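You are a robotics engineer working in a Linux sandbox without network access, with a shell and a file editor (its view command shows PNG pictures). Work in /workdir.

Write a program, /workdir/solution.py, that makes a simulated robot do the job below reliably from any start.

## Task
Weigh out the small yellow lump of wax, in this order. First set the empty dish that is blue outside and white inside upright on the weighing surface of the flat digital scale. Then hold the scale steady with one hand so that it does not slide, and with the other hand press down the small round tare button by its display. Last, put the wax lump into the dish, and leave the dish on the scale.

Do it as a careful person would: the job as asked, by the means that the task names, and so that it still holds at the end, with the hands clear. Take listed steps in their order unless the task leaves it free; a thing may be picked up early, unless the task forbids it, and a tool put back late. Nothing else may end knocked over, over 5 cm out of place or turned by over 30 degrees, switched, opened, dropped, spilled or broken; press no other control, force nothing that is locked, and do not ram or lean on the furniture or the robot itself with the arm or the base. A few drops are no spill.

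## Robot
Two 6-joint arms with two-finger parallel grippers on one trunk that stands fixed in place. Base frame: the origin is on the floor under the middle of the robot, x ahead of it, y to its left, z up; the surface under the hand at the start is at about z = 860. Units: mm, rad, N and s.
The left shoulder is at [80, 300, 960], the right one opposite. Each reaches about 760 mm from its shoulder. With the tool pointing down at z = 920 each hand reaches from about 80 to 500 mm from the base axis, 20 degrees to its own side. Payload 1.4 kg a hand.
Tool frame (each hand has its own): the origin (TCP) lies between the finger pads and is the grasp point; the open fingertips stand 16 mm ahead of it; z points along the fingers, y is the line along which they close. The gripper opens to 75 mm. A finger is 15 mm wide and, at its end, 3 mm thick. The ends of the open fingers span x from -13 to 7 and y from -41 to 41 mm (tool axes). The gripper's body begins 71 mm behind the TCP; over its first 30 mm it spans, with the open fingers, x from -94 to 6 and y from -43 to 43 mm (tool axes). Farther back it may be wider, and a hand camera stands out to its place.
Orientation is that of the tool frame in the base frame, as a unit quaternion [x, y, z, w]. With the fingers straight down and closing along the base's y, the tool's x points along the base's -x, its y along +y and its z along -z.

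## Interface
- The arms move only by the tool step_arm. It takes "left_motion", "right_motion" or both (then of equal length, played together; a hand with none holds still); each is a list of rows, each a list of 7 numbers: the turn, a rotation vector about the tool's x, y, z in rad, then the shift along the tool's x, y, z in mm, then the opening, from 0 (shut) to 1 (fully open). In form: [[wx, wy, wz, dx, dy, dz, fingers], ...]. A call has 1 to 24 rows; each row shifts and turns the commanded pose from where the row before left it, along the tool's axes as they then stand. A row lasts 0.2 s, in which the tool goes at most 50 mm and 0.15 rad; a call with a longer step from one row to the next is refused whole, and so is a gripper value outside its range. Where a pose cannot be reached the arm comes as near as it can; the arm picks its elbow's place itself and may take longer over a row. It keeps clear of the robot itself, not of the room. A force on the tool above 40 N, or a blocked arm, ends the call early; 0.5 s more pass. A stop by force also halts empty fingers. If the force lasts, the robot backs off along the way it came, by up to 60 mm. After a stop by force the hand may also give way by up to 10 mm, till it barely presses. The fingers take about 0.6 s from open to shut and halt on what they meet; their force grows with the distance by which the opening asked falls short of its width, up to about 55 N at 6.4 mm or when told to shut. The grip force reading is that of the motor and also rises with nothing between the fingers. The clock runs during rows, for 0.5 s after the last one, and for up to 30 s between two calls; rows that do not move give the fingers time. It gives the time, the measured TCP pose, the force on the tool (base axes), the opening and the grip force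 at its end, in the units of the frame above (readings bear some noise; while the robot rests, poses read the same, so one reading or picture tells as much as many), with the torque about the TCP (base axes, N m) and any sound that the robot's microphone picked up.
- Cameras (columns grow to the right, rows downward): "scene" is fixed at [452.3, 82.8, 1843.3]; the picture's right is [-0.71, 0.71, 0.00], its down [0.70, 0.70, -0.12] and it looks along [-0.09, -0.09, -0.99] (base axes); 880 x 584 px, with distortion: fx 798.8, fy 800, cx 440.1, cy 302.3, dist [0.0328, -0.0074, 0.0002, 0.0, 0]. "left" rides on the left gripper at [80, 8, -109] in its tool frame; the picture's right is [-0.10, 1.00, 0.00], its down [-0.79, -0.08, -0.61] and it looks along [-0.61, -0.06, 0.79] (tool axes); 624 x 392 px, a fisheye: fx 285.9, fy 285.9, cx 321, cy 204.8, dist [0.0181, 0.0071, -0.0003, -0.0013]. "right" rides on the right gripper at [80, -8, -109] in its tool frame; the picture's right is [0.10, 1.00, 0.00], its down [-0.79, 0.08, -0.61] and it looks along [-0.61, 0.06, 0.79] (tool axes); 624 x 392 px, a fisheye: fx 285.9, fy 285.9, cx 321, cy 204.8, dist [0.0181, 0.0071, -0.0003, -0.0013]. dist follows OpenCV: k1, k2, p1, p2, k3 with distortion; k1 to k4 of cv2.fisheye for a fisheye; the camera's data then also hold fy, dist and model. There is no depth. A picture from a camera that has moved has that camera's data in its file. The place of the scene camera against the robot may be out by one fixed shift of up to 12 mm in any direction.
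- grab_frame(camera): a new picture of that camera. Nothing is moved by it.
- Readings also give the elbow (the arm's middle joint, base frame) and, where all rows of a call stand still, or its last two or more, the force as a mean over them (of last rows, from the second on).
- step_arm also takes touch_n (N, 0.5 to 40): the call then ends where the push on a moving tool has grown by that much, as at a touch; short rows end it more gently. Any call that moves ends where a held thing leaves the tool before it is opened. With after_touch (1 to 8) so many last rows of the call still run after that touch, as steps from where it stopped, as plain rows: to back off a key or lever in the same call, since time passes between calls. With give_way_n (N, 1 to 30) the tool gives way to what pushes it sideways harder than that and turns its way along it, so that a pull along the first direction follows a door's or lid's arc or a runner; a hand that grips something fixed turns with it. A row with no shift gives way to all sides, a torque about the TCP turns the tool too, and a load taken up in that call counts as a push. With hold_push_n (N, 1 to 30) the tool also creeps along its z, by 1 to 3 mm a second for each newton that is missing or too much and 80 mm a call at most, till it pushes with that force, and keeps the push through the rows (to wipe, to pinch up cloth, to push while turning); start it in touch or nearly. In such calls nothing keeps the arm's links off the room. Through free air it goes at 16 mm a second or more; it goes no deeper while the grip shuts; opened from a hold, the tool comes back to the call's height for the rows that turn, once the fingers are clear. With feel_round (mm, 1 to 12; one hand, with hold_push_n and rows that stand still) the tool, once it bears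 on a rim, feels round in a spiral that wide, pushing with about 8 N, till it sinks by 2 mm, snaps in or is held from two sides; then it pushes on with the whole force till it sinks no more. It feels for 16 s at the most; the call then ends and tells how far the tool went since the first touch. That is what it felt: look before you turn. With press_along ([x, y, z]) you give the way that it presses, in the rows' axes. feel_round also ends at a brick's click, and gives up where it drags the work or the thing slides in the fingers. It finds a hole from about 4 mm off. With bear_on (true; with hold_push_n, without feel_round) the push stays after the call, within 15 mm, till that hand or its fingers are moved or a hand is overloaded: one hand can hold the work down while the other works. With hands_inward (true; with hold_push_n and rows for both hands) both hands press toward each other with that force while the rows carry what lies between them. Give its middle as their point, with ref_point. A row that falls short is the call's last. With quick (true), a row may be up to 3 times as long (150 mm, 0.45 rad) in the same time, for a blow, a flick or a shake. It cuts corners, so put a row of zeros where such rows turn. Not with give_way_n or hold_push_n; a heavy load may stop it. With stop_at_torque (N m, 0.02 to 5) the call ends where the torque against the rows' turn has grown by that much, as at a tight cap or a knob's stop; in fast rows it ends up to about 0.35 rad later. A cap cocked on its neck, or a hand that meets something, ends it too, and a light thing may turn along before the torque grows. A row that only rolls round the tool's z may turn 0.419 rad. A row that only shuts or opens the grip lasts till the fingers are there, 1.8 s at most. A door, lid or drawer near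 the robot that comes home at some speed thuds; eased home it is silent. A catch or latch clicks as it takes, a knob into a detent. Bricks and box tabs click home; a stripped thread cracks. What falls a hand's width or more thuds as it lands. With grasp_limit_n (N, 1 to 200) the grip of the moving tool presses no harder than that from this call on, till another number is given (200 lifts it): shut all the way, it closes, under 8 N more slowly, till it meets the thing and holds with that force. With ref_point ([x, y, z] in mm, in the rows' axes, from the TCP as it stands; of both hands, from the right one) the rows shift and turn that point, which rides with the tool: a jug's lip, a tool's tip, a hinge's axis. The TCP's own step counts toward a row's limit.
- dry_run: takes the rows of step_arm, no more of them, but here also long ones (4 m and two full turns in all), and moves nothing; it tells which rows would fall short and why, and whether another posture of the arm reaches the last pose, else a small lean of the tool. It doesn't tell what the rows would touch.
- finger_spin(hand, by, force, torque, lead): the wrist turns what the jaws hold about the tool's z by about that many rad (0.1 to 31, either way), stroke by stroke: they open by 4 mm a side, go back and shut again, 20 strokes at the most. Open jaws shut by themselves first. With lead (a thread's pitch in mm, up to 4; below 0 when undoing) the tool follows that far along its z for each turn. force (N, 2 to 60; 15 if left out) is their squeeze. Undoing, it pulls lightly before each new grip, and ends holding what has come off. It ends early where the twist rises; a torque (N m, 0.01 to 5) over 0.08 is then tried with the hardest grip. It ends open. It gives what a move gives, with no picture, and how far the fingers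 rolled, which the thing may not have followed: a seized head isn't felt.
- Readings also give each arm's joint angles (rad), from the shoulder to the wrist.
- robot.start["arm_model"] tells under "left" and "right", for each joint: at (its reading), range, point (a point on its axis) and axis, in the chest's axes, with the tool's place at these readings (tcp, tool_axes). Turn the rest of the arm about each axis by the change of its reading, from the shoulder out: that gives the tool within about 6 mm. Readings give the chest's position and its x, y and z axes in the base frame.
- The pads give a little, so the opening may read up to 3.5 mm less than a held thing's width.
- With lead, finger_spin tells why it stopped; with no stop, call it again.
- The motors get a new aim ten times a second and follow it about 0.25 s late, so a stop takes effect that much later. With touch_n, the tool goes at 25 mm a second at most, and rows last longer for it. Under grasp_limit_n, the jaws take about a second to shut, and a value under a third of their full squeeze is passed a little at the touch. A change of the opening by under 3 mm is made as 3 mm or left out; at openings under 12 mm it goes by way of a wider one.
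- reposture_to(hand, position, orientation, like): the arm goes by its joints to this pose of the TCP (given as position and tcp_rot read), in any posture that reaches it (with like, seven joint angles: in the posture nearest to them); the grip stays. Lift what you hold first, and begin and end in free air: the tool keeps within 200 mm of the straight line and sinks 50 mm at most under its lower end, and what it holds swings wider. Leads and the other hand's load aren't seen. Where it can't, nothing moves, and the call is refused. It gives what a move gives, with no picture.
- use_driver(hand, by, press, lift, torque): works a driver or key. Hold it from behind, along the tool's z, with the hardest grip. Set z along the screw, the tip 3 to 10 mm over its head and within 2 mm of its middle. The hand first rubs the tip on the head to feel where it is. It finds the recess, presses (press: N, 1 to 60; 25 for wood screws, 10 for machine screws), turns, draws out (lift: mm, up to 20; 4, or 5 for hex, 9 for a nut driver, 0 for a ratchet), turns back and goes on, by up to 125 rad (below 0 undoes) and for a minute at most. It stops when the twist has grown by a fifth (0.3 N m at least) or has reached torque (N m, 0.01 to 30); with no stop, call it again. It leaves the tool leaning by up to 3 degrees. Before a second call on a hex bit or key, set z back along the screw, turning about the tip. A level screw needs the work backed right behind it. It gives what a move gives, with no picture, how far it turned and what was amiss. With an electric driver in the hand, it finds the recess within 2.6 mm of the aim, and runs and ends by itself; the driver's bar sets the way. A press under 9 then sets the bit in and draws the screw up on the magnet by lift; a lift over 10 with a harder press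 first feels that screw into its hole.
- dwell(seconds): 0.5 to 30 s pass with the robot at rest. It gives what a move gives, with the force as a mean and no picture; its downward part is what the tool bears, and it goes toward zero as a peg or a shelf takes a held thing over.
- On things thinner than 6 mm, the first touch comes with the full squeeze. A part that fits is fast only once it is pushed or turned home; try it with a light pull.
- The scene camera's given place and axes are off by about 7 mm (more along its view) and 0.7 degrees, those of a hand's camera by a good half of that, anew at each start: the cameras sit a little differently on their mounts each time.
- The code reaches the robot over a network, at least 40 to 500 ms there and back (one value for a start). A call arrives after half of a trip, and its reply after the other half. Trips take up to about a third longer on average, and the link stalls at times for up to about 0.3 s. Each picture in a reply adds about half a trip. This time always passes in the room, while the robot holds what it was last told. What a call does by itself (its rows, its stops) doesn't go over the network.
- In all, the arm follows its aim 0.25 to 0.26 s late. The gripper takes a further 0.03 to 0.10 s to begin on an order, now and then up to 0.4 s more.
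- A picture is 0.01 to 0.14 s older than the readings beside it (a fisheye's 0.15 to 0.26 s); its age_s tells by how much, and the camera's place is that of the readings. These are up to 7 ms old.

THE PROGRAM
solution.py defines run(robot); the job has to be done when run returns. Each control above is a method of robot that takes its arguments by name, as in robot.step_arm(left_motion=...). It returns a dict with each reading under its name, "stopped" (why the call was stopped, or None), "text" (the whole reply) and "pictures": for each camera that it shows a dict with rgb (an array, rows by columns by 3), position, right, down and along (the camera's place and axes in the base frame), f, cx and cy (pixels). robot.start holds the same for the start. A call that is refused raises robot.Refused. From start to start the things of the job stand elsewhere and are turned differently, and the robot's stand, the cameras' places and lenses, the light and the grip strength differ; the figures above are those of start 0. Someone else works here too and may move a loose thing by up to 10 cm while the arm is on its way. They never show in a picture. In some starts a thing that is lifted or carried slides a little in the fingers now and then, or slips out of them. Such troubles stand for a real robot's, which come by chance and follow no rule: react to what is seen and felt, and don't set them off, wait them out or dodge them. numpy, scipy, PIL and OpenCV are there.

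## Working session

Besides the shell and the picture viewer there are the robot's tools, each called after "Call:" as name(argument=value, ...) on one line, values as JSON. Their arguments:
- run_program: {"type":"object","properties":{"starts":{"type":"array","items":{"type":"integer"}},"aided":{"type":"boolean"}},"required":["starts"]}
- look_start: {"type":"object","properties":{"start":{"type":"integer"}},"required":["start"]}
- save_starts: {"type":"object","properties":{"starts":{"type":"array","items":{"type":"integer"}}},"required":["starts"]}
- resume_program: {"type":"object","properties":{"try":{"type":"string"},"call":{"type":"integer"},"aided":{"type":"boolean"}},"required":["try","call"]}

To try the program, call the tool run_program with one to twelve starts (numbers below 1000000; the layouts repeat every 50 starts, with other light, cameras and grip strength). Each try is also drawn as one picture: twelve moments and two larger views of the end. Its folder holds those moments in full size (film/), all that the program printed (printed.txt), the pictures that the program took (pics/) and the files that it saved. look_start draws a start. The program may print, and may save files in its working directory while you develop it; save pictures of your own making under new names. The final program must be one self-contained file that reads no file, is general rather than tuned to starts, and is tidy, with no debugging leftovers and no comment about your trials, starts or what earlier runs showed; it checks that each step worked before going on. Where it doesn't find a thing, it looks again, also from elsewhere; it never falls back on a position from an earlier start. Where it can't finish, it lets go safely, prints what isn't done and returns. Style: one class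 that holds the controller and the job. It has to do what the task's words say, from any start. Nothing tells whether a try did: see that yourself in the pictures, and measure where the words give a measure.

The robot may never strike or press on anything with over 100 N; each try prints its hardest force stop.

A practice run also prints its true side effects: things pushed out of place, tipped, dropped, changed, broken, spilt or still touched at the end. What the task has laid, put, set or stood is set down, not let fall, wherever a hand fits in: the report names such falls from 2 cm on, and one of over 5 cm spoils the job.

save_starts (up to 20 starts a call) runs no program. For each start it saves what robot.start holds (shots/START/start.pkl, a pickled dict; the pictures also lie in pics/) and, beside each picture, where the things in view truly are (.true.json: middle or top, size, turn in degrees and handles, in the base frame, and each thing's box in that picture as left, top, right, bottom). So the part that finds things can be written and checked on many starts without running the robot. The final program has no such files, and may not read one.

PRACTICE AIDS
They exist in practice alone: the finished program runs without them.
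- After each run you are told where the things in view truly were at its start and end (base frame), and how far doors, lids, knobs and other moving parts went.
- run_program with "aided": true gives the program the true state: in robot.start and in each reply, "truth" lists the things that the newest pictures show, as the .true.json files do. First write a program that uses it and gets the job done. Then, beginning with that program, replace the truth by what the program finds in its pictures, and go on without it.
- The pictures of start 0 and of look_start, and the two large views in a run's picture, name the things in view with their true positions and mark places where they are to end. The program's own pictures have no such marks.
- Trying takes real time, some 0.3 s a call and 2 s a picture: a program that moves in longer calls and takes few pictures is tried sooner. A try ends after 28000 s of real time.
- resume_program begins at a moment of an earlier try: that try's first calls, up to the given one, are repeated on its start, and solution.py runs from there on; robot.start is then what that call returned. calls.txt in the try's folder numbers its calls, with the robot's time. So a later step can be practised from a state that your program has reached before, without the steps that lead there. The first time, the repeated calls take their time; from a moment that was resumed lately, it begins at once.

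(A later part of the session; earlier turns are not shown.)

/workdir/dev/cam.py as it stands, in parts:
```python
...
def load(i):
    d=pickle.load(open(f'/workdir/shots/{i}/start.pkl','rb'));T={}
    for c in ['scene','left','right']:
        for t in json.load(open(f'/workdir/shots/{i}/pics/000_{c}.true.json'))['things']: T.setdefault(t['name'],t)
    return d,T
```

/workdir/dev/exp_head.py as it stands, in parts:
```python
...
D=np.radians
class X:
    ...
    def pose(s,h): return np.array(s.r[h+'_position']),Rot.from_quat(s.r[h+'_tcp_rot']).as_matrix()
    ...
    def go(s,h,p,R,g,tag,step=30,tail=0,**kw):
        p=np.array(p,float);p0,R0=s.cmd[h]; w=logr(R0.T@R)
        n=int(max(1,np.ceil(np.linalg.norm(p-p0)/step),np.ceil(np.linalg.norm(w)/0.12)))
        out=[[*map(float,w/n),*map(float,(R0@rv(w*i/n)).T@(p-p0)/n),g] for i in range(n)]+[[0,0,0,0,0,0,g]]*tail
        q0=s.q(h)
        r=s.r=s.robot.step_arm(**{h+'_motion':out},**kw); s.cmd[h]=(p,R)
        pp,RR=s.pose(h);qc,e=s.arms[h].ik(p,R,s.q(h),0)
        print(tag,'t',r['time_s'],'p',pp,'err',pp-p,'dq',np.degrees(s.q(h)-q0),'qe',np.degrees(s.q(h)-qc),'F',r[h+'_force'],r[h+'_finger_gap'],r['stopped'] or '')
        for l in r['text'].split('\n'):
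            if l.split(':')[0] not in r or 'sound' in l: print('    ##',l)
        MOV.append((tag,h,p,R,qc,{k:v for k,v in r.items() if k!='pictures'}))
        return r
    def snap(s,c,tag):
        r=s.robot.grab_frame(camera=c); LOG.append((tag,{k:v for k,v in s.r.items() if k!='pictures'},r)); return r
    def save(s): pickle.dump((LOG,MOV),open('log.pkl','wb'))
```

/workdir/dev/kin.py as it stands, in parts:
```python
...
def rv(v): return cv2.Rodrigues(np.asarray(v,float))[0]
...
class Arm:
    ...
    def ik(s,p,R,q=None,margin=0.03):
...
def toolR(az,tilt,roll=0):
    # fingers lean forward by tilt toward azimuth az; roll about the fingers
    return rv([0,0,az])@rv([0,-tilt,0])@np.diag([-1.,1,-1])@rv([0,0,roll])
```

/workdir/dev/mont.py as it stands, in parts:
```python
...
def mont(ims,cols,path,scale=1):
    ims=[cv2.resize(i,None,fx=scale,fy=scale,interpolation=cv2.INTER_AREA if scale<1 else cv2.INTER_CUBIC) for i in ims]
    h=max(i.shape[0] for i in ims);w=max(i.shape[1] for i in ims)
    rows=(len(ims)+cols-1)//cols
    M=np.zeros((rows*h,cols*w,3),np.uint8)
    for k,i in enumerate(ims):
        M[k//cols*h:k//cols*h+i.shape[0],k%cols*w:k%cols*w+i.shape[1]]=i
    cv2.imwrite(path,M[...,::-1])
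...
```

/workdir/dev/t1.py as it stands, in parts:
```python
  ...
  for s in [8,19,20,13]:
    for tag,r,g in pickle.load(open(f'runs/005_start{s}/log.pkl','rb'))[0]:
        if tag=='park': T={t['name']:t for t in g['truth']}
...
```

View /workdir/viz/a.png

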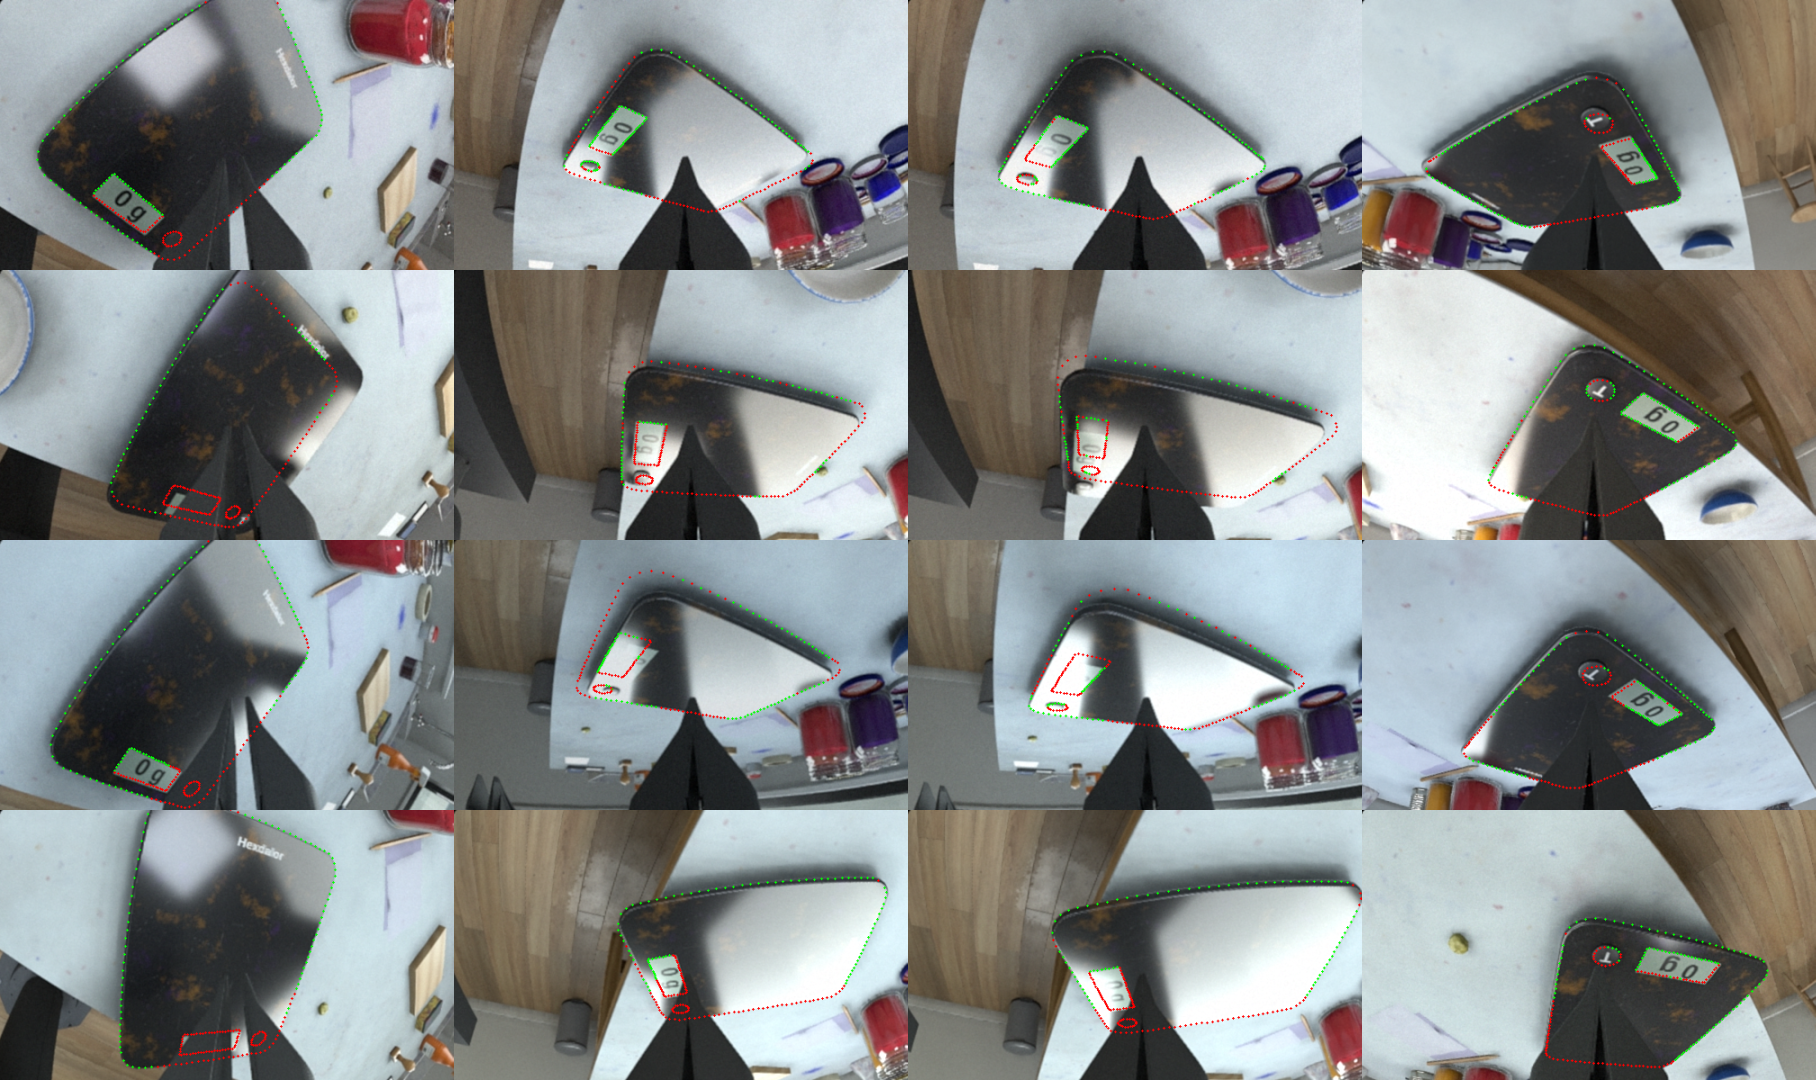

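```bash
cd /workdir; sed -i "s/        print(tag,'t'/        if tag[0]=='!': print(tag,'t'/; s/,'dq',np.degrees(s.q(h)-q0),'qe',np.degrees(s.q(h)-qc)//" dev/exp_head.py; cat > dev/exp4.py <<'E'
def run(robot):
    x=X(robot);T=x.T
    def az(h,p): return np.arctan2(p[1]-(300 if h=='left' else -300),p[0]-60)
    def u(a): return np.array([np.cos(a),np.sin(a),0])
    def tilt(h,p,a,t0,roll=0):
        for t in range(t0,60,2):
            if all(x.arms[h].ik(p+u(a)*10+[0,0,dz],toolR(a,D(t),roll))[1]<.5 for dz in (0,40)): return D(t)
    def exact(h,p,R,g,tag):
        x.go(h,p,R,g,'.')
        for k in range(2): x.go(h,x.cmd[h][0]+.7*(p-x.pose(h)[0]),R,g,tag if k else '.')
    def extra(r): return [l for l in r['text'].split('\n') if l.split(':')[0] not in r or 'sound' in l]
    def push(h,R,g,n,rows=12,**kw):
        r=x.r=robot.step_arm(**{h+'_motion':[[0,0,0,0,0,0,g]]*rows},hold_push_n=n,press_along=list(map(float,R.T@-Z)),**kw)
        print('PUSH',h,r[h+'_position'],r[h+'_force'],r['time_s'],r['stopped'],extra(r),[t['now'] for t in r['truth'] if 'now' in t]);x.cmd[h]=(x.pose(h)[0]-Z*10,R)
    Z=np.array([0,0,1.])
    park={h:(np.array([300,s*520,965.]),toolR(s*D(40),D(12))) for h,s in(('left',1),('right',-1))}
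    for h in park: x.go(h,x.cmd[h][0]+Z*70,x.cmd[h][1],1,'up'); x.go(h,*park[h],1,'park')
    r=x.snap('scene','park')
    for t in r['truth']: T[t['name']]=t
    dish=np.array(T['weighing dish']['centre']); wax=np.array(T['wax lump']['centre']); s=T['pigment scale']
    S=lambda a,b: np.array(s['centre'])+rv([0,0,D(s['yaw'])])@[a,b,9]
    h='left';pan=S(0,18);t=tilt(h,pan-u(az(h,pan))*40+Z*30,az(h,pan),26,D(90));print('tilt',np.degrees(t))
    a=az(h,dish);g=dish-u(a)*42+Z*17;R=toolR(a,t,D(90))
    x.go(h,g-R[:,2]*60,R,.4,'d0');exact(h,g-R[:,2]*25,R,.4,'d1');exact(h,g,R,.4,'!d2');x.snap(h,'d2')
    x.go(h,*x.cmd[h],0,'!grip',tail=3,grasp_limit_n=20);x.snap(h,'grip')
    x.go(h,x.cmd[h][0]+Z*45,R,0,'!lift');r=x.snap(h,'lift');print([t for t in r['truth'] if 'dish' in t['name']],x.r['left_finger_force'])
    a=az(h,pan);g=pan-u(a)*42+Z*32;R=toolR(a,t,D(90))
    x.go(h,g+Z*25,R,0,'p0');x.snap(h,'p0');x.snap('scene','p0s')
    push(h,R,0,1);r=x.snap(h,'p1');print([t for t in r['truth'] if 'dish' in t['name']])
    x.go(h,*x.cmd[h],.3,'!open',tail=2);x.snap(h,'open')
    x.go(h,x.cmd[h][0]-R[:,2]*50+Z*20,R,.3,'back');x.snap('scene','placed')
    g=S(-55,-60);a=az(h,g)-D(20);t=tilt(h,g+Z*14,a,20);R=RL=toolR(a,t)
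    x.go(h,g+Z*90-u(a)*20,R,0,'h0');x.snap(h,'h0')
    exact(h,g+Z*35,R,0,'h1');push(h,R,0,5,bear_on=True);x.snap(h,'held');x.snap('scene','helds')
    h='right';g=S(55,-86);a=az(h,g)+D(20);t=tilt(h,g+Z*14,a,20);R=toolR(a,t)
    x.go(h,g+Z*80-u(a)*20,R,0,'b0');x.snap(h,'b0')
    exact(h,g+Z*35-u(a)*3,R,0,'!b1');x.snap(h,'b1');print(x.r['left_position'],x.r['left_force'])
    push(h,R,0,5);x.snap(h,'pressed');x.snap('scene','presseds')
    x.go(h,x.cmd[h][0]+Z*60,R,0,'!b2');x.snap(h,'b2')
    r=robot.dry_run(right_motion=[[0,0,0,0,0,0,0]]);print(r)
    x.go('left',x.cmd['left'][0]+Z*70,RL,0,'!lup');x.snap(h,'b3')
    p=x.cmd[h][0];r=x.r=robot.reposture_to(hand=h,position=list(map(float,p)),orientation=list(map(float,Rot.from_matrix(R).as_quat())));print(p,r['right_position'],r['time_s'],extra(r))
    x.save()
E
cat dev/kin.py dev/exp_head.py dev/exp4.py > solution.py
```

```text
(no output)
```

Call:
run_program(starts=[8], aided=true)

```text
start 8: the program crashed; ended at 52 s after 49 calls; force stops 0; side effects: none; picture: runs/006_start8/film.png
truly, at the start (base frame, mm): weighing dish middle [510.0, 272.0, 875.0], turned -105.0 degrees; pigment scale pan top [617.0, 9.0, 878.0], turned -95.0 degrees; pigment scale middle [599.0, 10.0, 869.0], turned -95.0 degrees; pigment scale tare button middle [509.0, -38.0, 879.0], slid to -0.0 (shut 0.0, open 2.0); wax lump middle [671.0, -196.0, 865.0], turned 53.0 degrees; pestle middle [557.0, 829.0, 954.0], turned -34.0 degrees; mortar middle [586.0, 810.0, 905.0], turned -60.0 degrees; recipe card middle [530.0, -680.0, 860.0], its own corners [[488.0, -619.0, 860.0], [497.0, -746.0, 860.0], [572.0, -741.0, 860.0], [563.0, -614.0, 860.0]], 100% lying open; white tissue middle [797.0, -174.0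, 861.0], its own corners [[768.0, -100.0, 861.0], [727.0, -212.0, 860.0], [825.0, -248.0, 860.0], [866.0, -136.0, 862.0]], 100% lying open; batch stamp middle [680.0, -620.0, 899.0], turned -90.0 degrees; lilac tissue middle [799.0, -153.0, 860.0], its own corners [[777.0, -76.0, 860.0], [726.0, -184.0, 860.0], [821.0, -229.0, 860.0], [872.0, -121.0, 860.0]], 100% lying open; porcelain muller middle [735.0, 660.0, 911.0], turned -90.0 degrees
truly, at the end (base frame, mm): weighing dish middle [623.0, -2.0, 893.0], turned -143.0 degrees; pigment scale pan top [617.0, 9.0, 878.0], turned -95.0 degrees; pigment scale middle [599.0, 10.0, 869.0], turned -95.0 degrees; pigment scale tare button middle [509.0, -38.0, 879.0], slid to -0.0 (shut 0.0, open 2.0); wax lump middle [671.0, -196.0, 865.0], turned 53.0 degrees; red-stained jar lid middle [797.0, 63.0, 865.0], turned 90.0 degrees; red pigment jar middle [832.0, -33.0, 917.0], turned -90.0 degrees; navy jar lid middle [834.0, 181.0, 865.0], turned -90.0 degrees; violet pigment jar middle [870.0, 42.0, 917.0], turned -90.0 degrees; lilac tissue middle [799.0, -153.0, 860.0], its own corners [[777.0, -76.0, 860.0], [726.0, -184.0, 860.0], [821.0, -229.0, 860.0], [872.0, -121.0, 860.0]], 100% lying open; white tissue middle [797.0, -174.0, 861.0], its own corners [[768.0, -100.0, 861.0], [727.0, -212.0, 860.0], [825.0, -248.0, 860.0], [866.0, -136.0, 862.0]], 100% lying open; violet-stained jar lid middle [871.0, 118.0, 865.0], turned 90.0 degrees; pencil middle [821.0, -92.0, 863.0], turned 157.0 degrees; pigment spoon middle [800.0, 325.0, 867.0], turned 5.0 degrees; blue-stained jar lid middle [905.0, 174.0, 865.0], turned 90.0 degrees; ochre pigment jar middle [894.0, -78.0, 918.0], turned -90.0 degrees
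truly, parts that move: pigment scale tare button slides from 0 (shut) to 2 (open) mm: -0 at the start, -0 to -0 on the way, -0 at the end
, {'name': 'violet pigment jar', 'centre': [870.0, 42.0, 917.0], 'size': [83.0, 83.0, 115.0], 'yaw': -90.0, 'tilt': 0, 'foot_top_z': [860.0, 975.0]}, {'name': 'pencil', 'centre': [821.0, -92.0, 863.0], 'size': [172.0, 7.0, 6.0], 'yaw': 157.0, 'tilt': 0, 'foot_top_z': [860.0, 866.0]}, {'name': 'violet-stained jar lid', 'centre': [871.0, 118.0, 865.0], 'size': [69.0, 68.0, 10.0], 'yaw': 90.0, 'tilt': 180, 'foot_top_z': [860.0, 870.0]}, {'name': 'lilac tissue', 'centre': [799.0, -153.0, 860.0], 'corners': [[872.0, -121.0, 860.0], [777.0, -76.0, 860.0], [726.0, -184.0, 860.0], [821.0, -229.0, 860.0]], 'top_z': 860.0, 'own_corners': [[777.0, -76.0, 860.0], [726.0, -184.0, 860.0], [821.0, -229.0, 860.0], [872.0, -121.0, 860.0]], 'lies_open': 1.0}, {'name': 'white tissue', 'centre': [797.0, -174.0, 861.0], 'corners': [[866.0, -136.0, 862.0], [768.0, -100.0, 861.0], [727.0, -212.0, 860.0], [825.0, -248.0, 860.0]], 'top_z': 863.0, 'own_corners': [[768.0, -100.0, 861.0], [727.0, -212.0, 860.0], [825.0, -248.0, 860.0], [866.0, -136.0, 862.0]], 'lies_open': 1.0}, {'name': 'blue-stained jar lid', 'centre': [905.0, 174.0, 865.0], 'size': [62.0, 61.0, 10.0], 'yaw': 90.0, 'tilt': 180, 'foot_top_z': [860.0, 870.0]}, {'name': 'ochre pigment jar', 'centre': [894.0, -78.0, 918.0], 'size': [67.0, 67.0, 116.0], 'yaw': -90.0, 'tilt': 0, 'foot_top_z': [860.0, 976.0]}, {'name': 'pigment spoon', 'centre': [800.0, 325.0, 867.0], 'size': [140.0, 29.0, 14.0], 'yaw': 5.0, 'tilt': 0, 'foot_top_z': [860.0, 874.0], 'handles': [[781.0, 323.0, 867.0]]}], 'pictures': {}}
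!lup t 51.5 p [537.7  78.4 928.1] err [ -5.1   8.8 -26.6] F [-10.5, 5.9, -9.2] 0.0 
Traceback (most recent call last):
  File "solution.py", line 104, in run
    p=x.cmd[h][0];r=x.r=robot.reposture_to(hand=h,position=list(map(float,p)),orientation=list(map(float,Rot.from_matrix(R).as_quat())));print(p,r['right_position'],r['time_s'],extra(r))
                        ~~~~~~~~~~~~~~~~~~^^^^^^^^^^^^^^^^^^^^^^^^^^^^^^^^^^^^^^^^^^^^^^^^^^^^^^^^^^^^^^^^^^^^^^^^^^^^^^^^^^^^^^^^^^^^^^
Refused: it found no way there; nothing moved
```

```bash
cd /workdir; R=$(ls -d runs/* | tail -1); head -8 $R/printed.txt; python3 - $R <<'E'
import sys;sys.path.insert(0,'dev')
from cam import *;from kin import *;from mont import mont
ims=[]
for t,r,g in pickle.load(open(sys.argv[1]+'/log.pkl','rb'))[0][1:]:
    c,p=list(g['pictures'].items())[0]
    im=(p['rgb'][:340,60:564] if c!='scene' else p['rgb'][130:470,100:604]).copy();cv2.putText(im,f'{t}',(10,30),0,1,(255,0,0),2);ims.append(im)
mont(ims,5,'viz/a.png',0.75)
E
```

```text
tilt 26.0
!d2 t 16.6 p [469.3 274.8 892.9] err [ 1.11 -0.8   6.01] F [0.4, -0.1, 2.3] 29.6 
!grip t 19.7 p [467.9 274.7 889.8] err [-0.29 -0.9   2.91] F [-1.9, 0.5, 0.8] 3.0 
!lift t 20.9 p [462.6 275.3 921.7] err [ -5.59  -0.3  -10.19] F [-0.3, -0.9, -4.0] 3.0 
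[{'name': 'weighing dish', 'centre': [508.0, 263.0, 911.0], 'size': [85.0, 83.0, 30.0], 'yaw': -121.0, 'tilt': 9, 'foot_top_z': [888.0, 934.0]}] 25.2
PUSH left [583.1, 28.8, 907.8] [5.5, -3.7, 3.0] 26.9 None [] [-0.0]
[{'name': 'weighing dish', 'centre': [621.0, -2.0, 897.0], 'size': [85.0, 83.0, 30.0], 'yaw': -144.0, 'tilt': 10, 'foot_top_z': [873.0, 921.0]}]
!open t 28.4 p [583.3  29.  906.2] err [0.2 0.2 8.4] F [4.8, -2.9, 1.7] 22.9 Traceback (most recent call last):
  File "<stdin>", line 4, in <module>
FileNotFoundError: [Errno 2] No such file or directory: 'runs/006_start8/log.pkl'
```

View /workdir/viz/a.png

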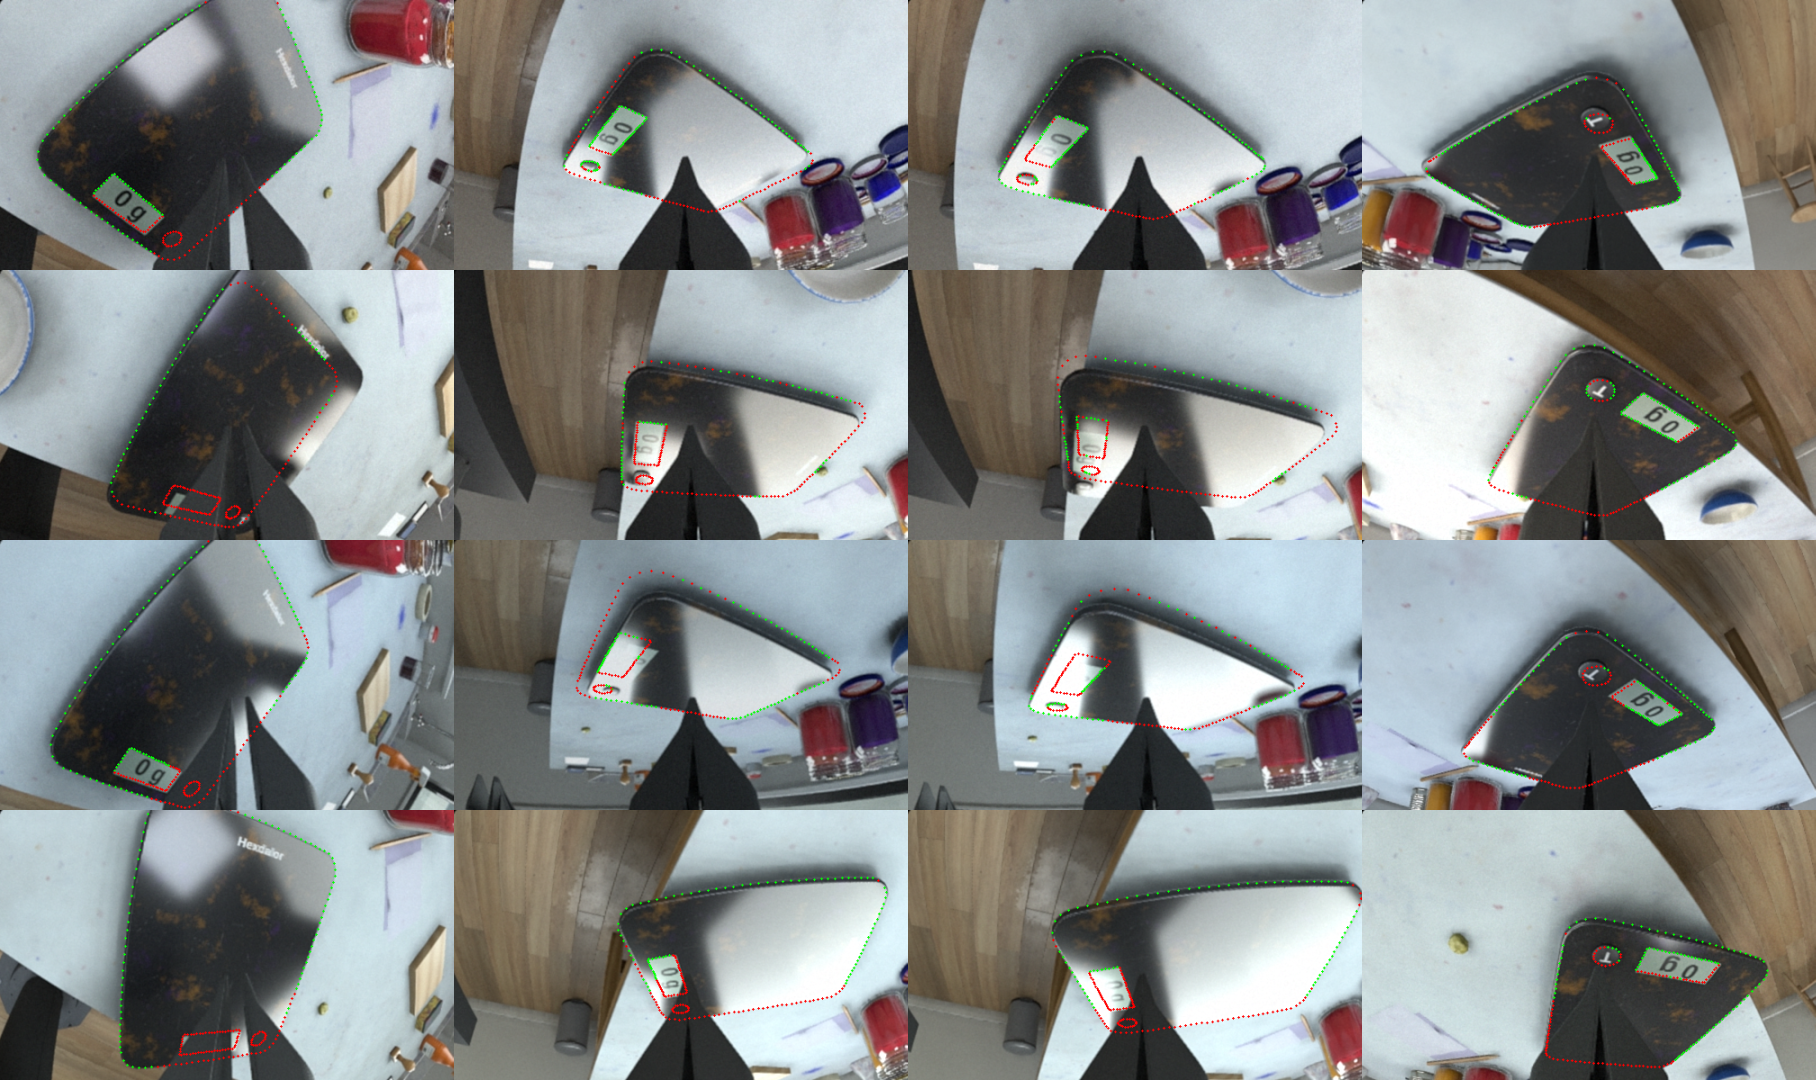

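```bash
cd /workdir; R=$(ls -d runs/* | tail -1); sed -n 9,20p $R/printed.txt | cut -c1-420; python3 - $R <<'E'
import sys,glob;sys.path.insert(0,'dev')
from cam import *;from kin import *;from mont import mont
ims=[]
for f in sorted(glob.glob(sys.argv[1]+'/pics/*.png'))[4:]:
    p=cv2.imread(f)[...,::-1]
    im=(p[:340,60:564] if 'scene' not in f else p[130:470,100:604]).copy();cv2.putText(im,f.split('/')[-1],(10,30),0,1,(255,0,0),2);ims.append(im)
mont(ims,4,'viz/a.png',0.8)
E
```

```text
PUSH left [542.8, 69.6, 894.7] [6.4, -3.1, 5.8] 38.6 None [] [-0.0]
!b1 t 45.6 p [511.7 -41.1 925.7] err [ 8.83 -6.11 33.14] F [0.4, -2.9, 10.1] 0.0 
[543.0, 69.6, 893.9] [6.3, -3.0, 7.7]
PUSH right [511.8, -41.0, 925.7] [0.4, -3.2, 8.0] 48.8 None [] [-0.0]
!b2 t 50.1 p [501.6 -37.  948. ] err [-10.2   4.  -27.7] F [-3.0, -1.8, 0.2] 0.0 
{'stopped': None, 'text': 'every row is in reach', 'every row is in reach': '', 'truth': [{'name': 'weighing dish', 'centre': [623.0, -2.0, 893.0], 'size': [85.0, 83.0, 30.0], 'yaw': -143.0, 'tilt': 0, 'foot_top_z': [878.0, 908.0]}, {'name': 'pigment scale pan', 'top': [617.0, 9.0, 878.0], 'size': [146.0, 140.0], 'yaw': -95.0}, {'name': 'pigment scale', 'centre': [599.0, 10.0, 869.0], 'size': [170.0, 220.0, 18.0], 'y
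!lup t 51.5 p [537.7  78.4 928.1] err [ -5.1   8.8 -26.6] F [-10.5, 5.9, -9.2] 0.0 
Traceback (most recent call last):
```

View /workdir/viz/a.png

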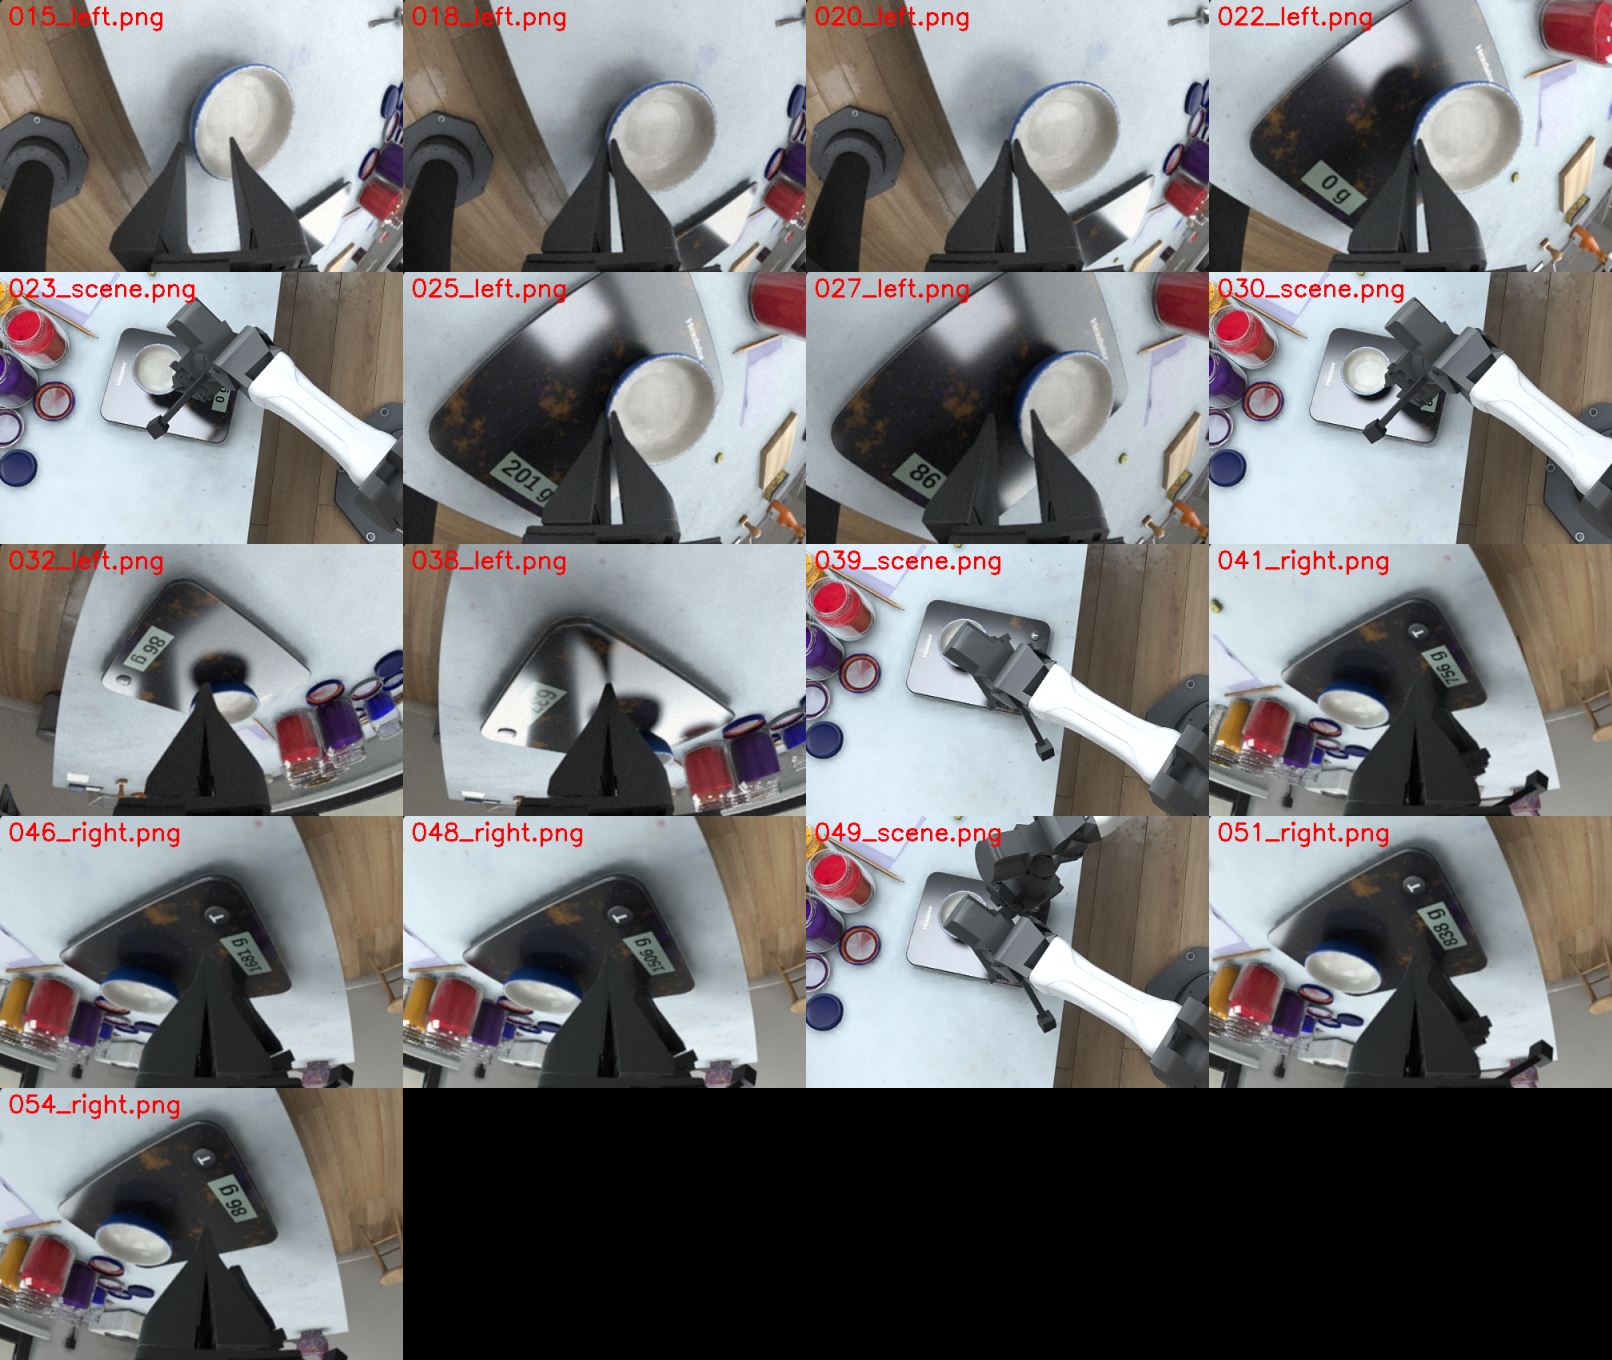

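```bash
cd /workdir; python3 - <<'E'
s=open('dev/exp4.py').read()
head=s[:s.index("    h='left';pan=")]
open('dev/exp_pre.py','w').write(head)
E
cat > dev/exp5.py <<'E'
    g=S(55,-86);a=az('right',g)+D(10);x.go('right',g-u(a)*60+Z*110,toolR(a,D(15)),1,'.')
    h='left'
    for i,(px,py) in enumerate([(-58,-95),(-58,-78),(-58,-64),(-82,0)]):
        g=S(px,py);a=az(h,g)-D(20);t=tilt(h,g+Z*14,a,20);R=toolR(a,t);g=g-R@[3,0,16]-[4,0,0]
        x.go(h,g+Z*45,R,0,'.');exact(h,g+Z*15,R,0,'.');push(h,R,0,3,bear_on=True);x.snap('right',f'top{px},{py}');x.snap(h,'l')
        x.go(h,x.cmd[h][0]+Z*60,R,0,'.');x.cmd[h]=(x.pose(h)[0],R)
    g=S(-105,-40);a=az(h,g)-D(20);t=tilt(h,g-Z*5,a,20);R=toolR(a,t);g=g-R@[3,0,16]
    x.go(h,g+Z*45,R,0,'.');exact(h,g-Z*10,R,0,'!side');d=(S(1,0)-S(0,0))
    for k in range(8):
        x.go(h,x.cmd[h][0]+d*5,R,0,'!s',tail=1);r=x.snap('right',f'side{k}');print([t['centre'] for t in r['truth'] if t['name']=='pigment scale'])
    x.snap(h,'l');x.save()
E
cat dev/kin.py dev/exp_head.py dev/exp_pre.py dev/exp5.py > solution.py
cat > dev/show.py <<'E'
import sys,glob;sys.path.insert(0,'dev')
from cam import *;from mont import mont
ims=[]
for t,r,g in pickle.load(open(sys.argv[1]+'/log.pkl','rb'))[0][1:]:
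    c,p=list(g['pictures'].items())[0]
    im=(p['rgb'][20:290,110:514] if c!='scene' else p['rgb'][160:430,130:534]).copy();cv2.putText(im,f'{t}',(10,30),0,1,(255,0,0),2);ims.append(im)
mont(ims,5,'viz/a.png',float(sys.argv[2]) if len(sys.argv)>2 else 0.8)
E
```

```text
(no output)
```

Call:
run_program(starts=[8], aided=true)

```text
start 8: the program ran to its end; ended at 58 s after 59 calls; force stops 0; side effects: none; picture: runs/007_start8/film.png
truly, at the start (base frame, mm): weighing dish middle [510.0, 272.0, 875.0], turned -105.0 degrees; pigment scale pan top [617.0, 9.0, 878.0], turned -95.0 degrees; pigment scale middle [599.0, 10.0, 869.0], turned -95.0 degrees; pigment scale tare button middle [509.0, -38.0, 879.0], slid to -0.0 (shut 0.0, open 2.0); wax lump middle [671.0, -196.0, 865.0], turned 53.0 degrees; pestle middle [557.0, 829.0, 954.0], turned -34.0 degrees; mortar middle [586.0, 810.0, 905.0], turned -60.0 degrees; recipe card middle [530.0, -680.0, 860.0], its own corners [[488.0, -619.0, 860.0], [497.0, -746.0, 860.0], [572.0, -741.0, 860.0], [563.0, -614.0, 860.0]], 100% lying open; white tissue middle [797.0, -174.0, 861.0], its own corners [[768.0, -100.0, 861.0], [727.0, -212.0, 860.0], [825.0, -248.0, 860.0], [866.0, -136.0, 862.0]], 100% lying open; batch stamp middle [680.0, -620.0, 899.0], turned -90.0 degrees; lilac tissue middle [799.0, -153.0, 860.0], its own corners [[777.0, -76.0, 860.0], [726.0, -184.0, 860.0], [821.0, -229.0, 860.0], [872.0, -121.0, 860.0]], 100% lying open; porcelain muller middle [735.0, 660.0, 911.0], turned -90.0 degrees
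truly, at the end (base frame, mm): weighing dish middle [510.0, 272.0, 875.0], turned -105.0 degrees; pigment scale pan top [617.0, 9.0, 878.0], turned -95.0 degrees; pigment scale middle [599.0, 10.0, 869.0], turned -95.0 degrees; pigment scale tare button middle [509.0, -38.0, 879.0], slid to -0.0 (shut 0.0, open 2.0); wax lump middle [671.0, -196.0, 865.0], turned 53.0 degrees; red-stained jar lid middle [797.0, 63.0, 865.0], turned 90.0 degrees; navy jar lid middle [834.0, 181.0, 865.0], turned -90.0 degrees; red pigment jar middle [832.0, -33.0, 917.0], turned -90.0 degrees; violet pigment jar middle [870.0, 42.0, 917.0], turned -90.0 degrees; violet-stained jar lid middle [871.0, 118.0, 865.0], turned 90.0 degrees; pencil middle [821.0, -92.0, 863.0], turned 157.0 degrees; lilac tissue middle [799.0, -153.0, 860.0], its own corners [[777.0, -76.0, 860.0], [726.0, -184.0, 860.0], [821.0, -229.0, 860.0], [872.0, -121.0, 860.0]], 100% lying open; white tissue middle [797.0, -174.0, 861.0], its own corners [[768.0, -100.0, 861.0], [727.0, -212.0, 860.0], [825.0, -248.0, 860.0], [866.0, -136.0, 862.0]], 100% lying open; blue-stained jar lid middle [905.0, 174.0, 865.0], turned 90.0 degrees; pigment spoon middle [800.0, 325.0, 867.0], turned 5.0 degrees; ochre pigment jar middle [894.0, -78.0, 918.0], turned -90.0 degrees
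truly, parts that move: pigment scale tare button slides from 0 (shut) to 2 (open) mm: -0 at the start, -0 to -0 on the way, -0 at the end
PUSH left [503.0, 78.8, 894.4] [7.0, -2.9, 6.1] 20.3 None [] [-0.0]
PUSH left [521.9, 75.2, 894.5] [6.2, -3.5, 5.8] 27.9 None [] [-0.0]
PUSH left [535.2, 75.8, 894.5] [5.8, -1.8, 5.1] 35.4 None [] [-0.0]
PUSH left [598.6, 95.4, 893.9] [4.0, -2.2, 5.8] 43.5 None [] [-0.0]
!side t 48.4 p [563.1 120.7 881.3] err [ -1.05  -0.9  -10.5 ] F [6.2, -1.4, -1.0] 0.0 
!s t 49.4 p [564.2 118.  884.1] err [ 0.48  1.38 -7.7 ] F [-2.7, 1.4, -2.2] 0.0 
[[599.0, 10.0, 869.0]]
!s t 50.5 p [564.9 113.9 887.9] err [ 1.62  2.26 -3.9 ] F [-5.5, 2.3, -1.2] 0.0 
[[599.0, 10.0, 869.0]]
!s t 51.6 p [564.2 107.8 891.7] err [ 1.36  1.14 -0.1 ] F [-4.2, 1.6, -1.3] 0.0 
[[599.0, 10.0, 869.0]]
!s t 52.8 p [563.5 103.  893.6] err [1.09 1.32 1.8 ] F [-8.1, 2.0, -1.0] 0.0 
[[599.0, 10.0, 869.0]]
!s t 53.9 p [564.  101.2 894.1] err [2.03 4.5  2.3 ] F [-8.0, 4.1, -0.7] 0.0 
[[599.0, 10.0, 869.0]]
!s t 55.1 p [563.7  98.8 894.7] err [2.16 7.08 2.9 ] F [-7.6, 5.7, -0.3] 0.0 
[[599.0, 10.0, 869.0]]
!s t 56.2 p [562.7  91.2 894.5] err [1.6  4.46 2.7 ] F [-6.3, 2.5, -1.1] 0.0 
[[599.0, 10.0, 869.0]]
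!s t 57.3 p [562.9  86.4 894.8] err [2.23 4.65 3.  ] F [-7.2, 3.6, -1.4] 0.0 
[[599.0, 10.0, 869.0]]
```

```bash
cd /workdir; R=$(ls -d runs/* | tail -1); python3 dev/show.py $R 0.9
```

```text
(no output)
```

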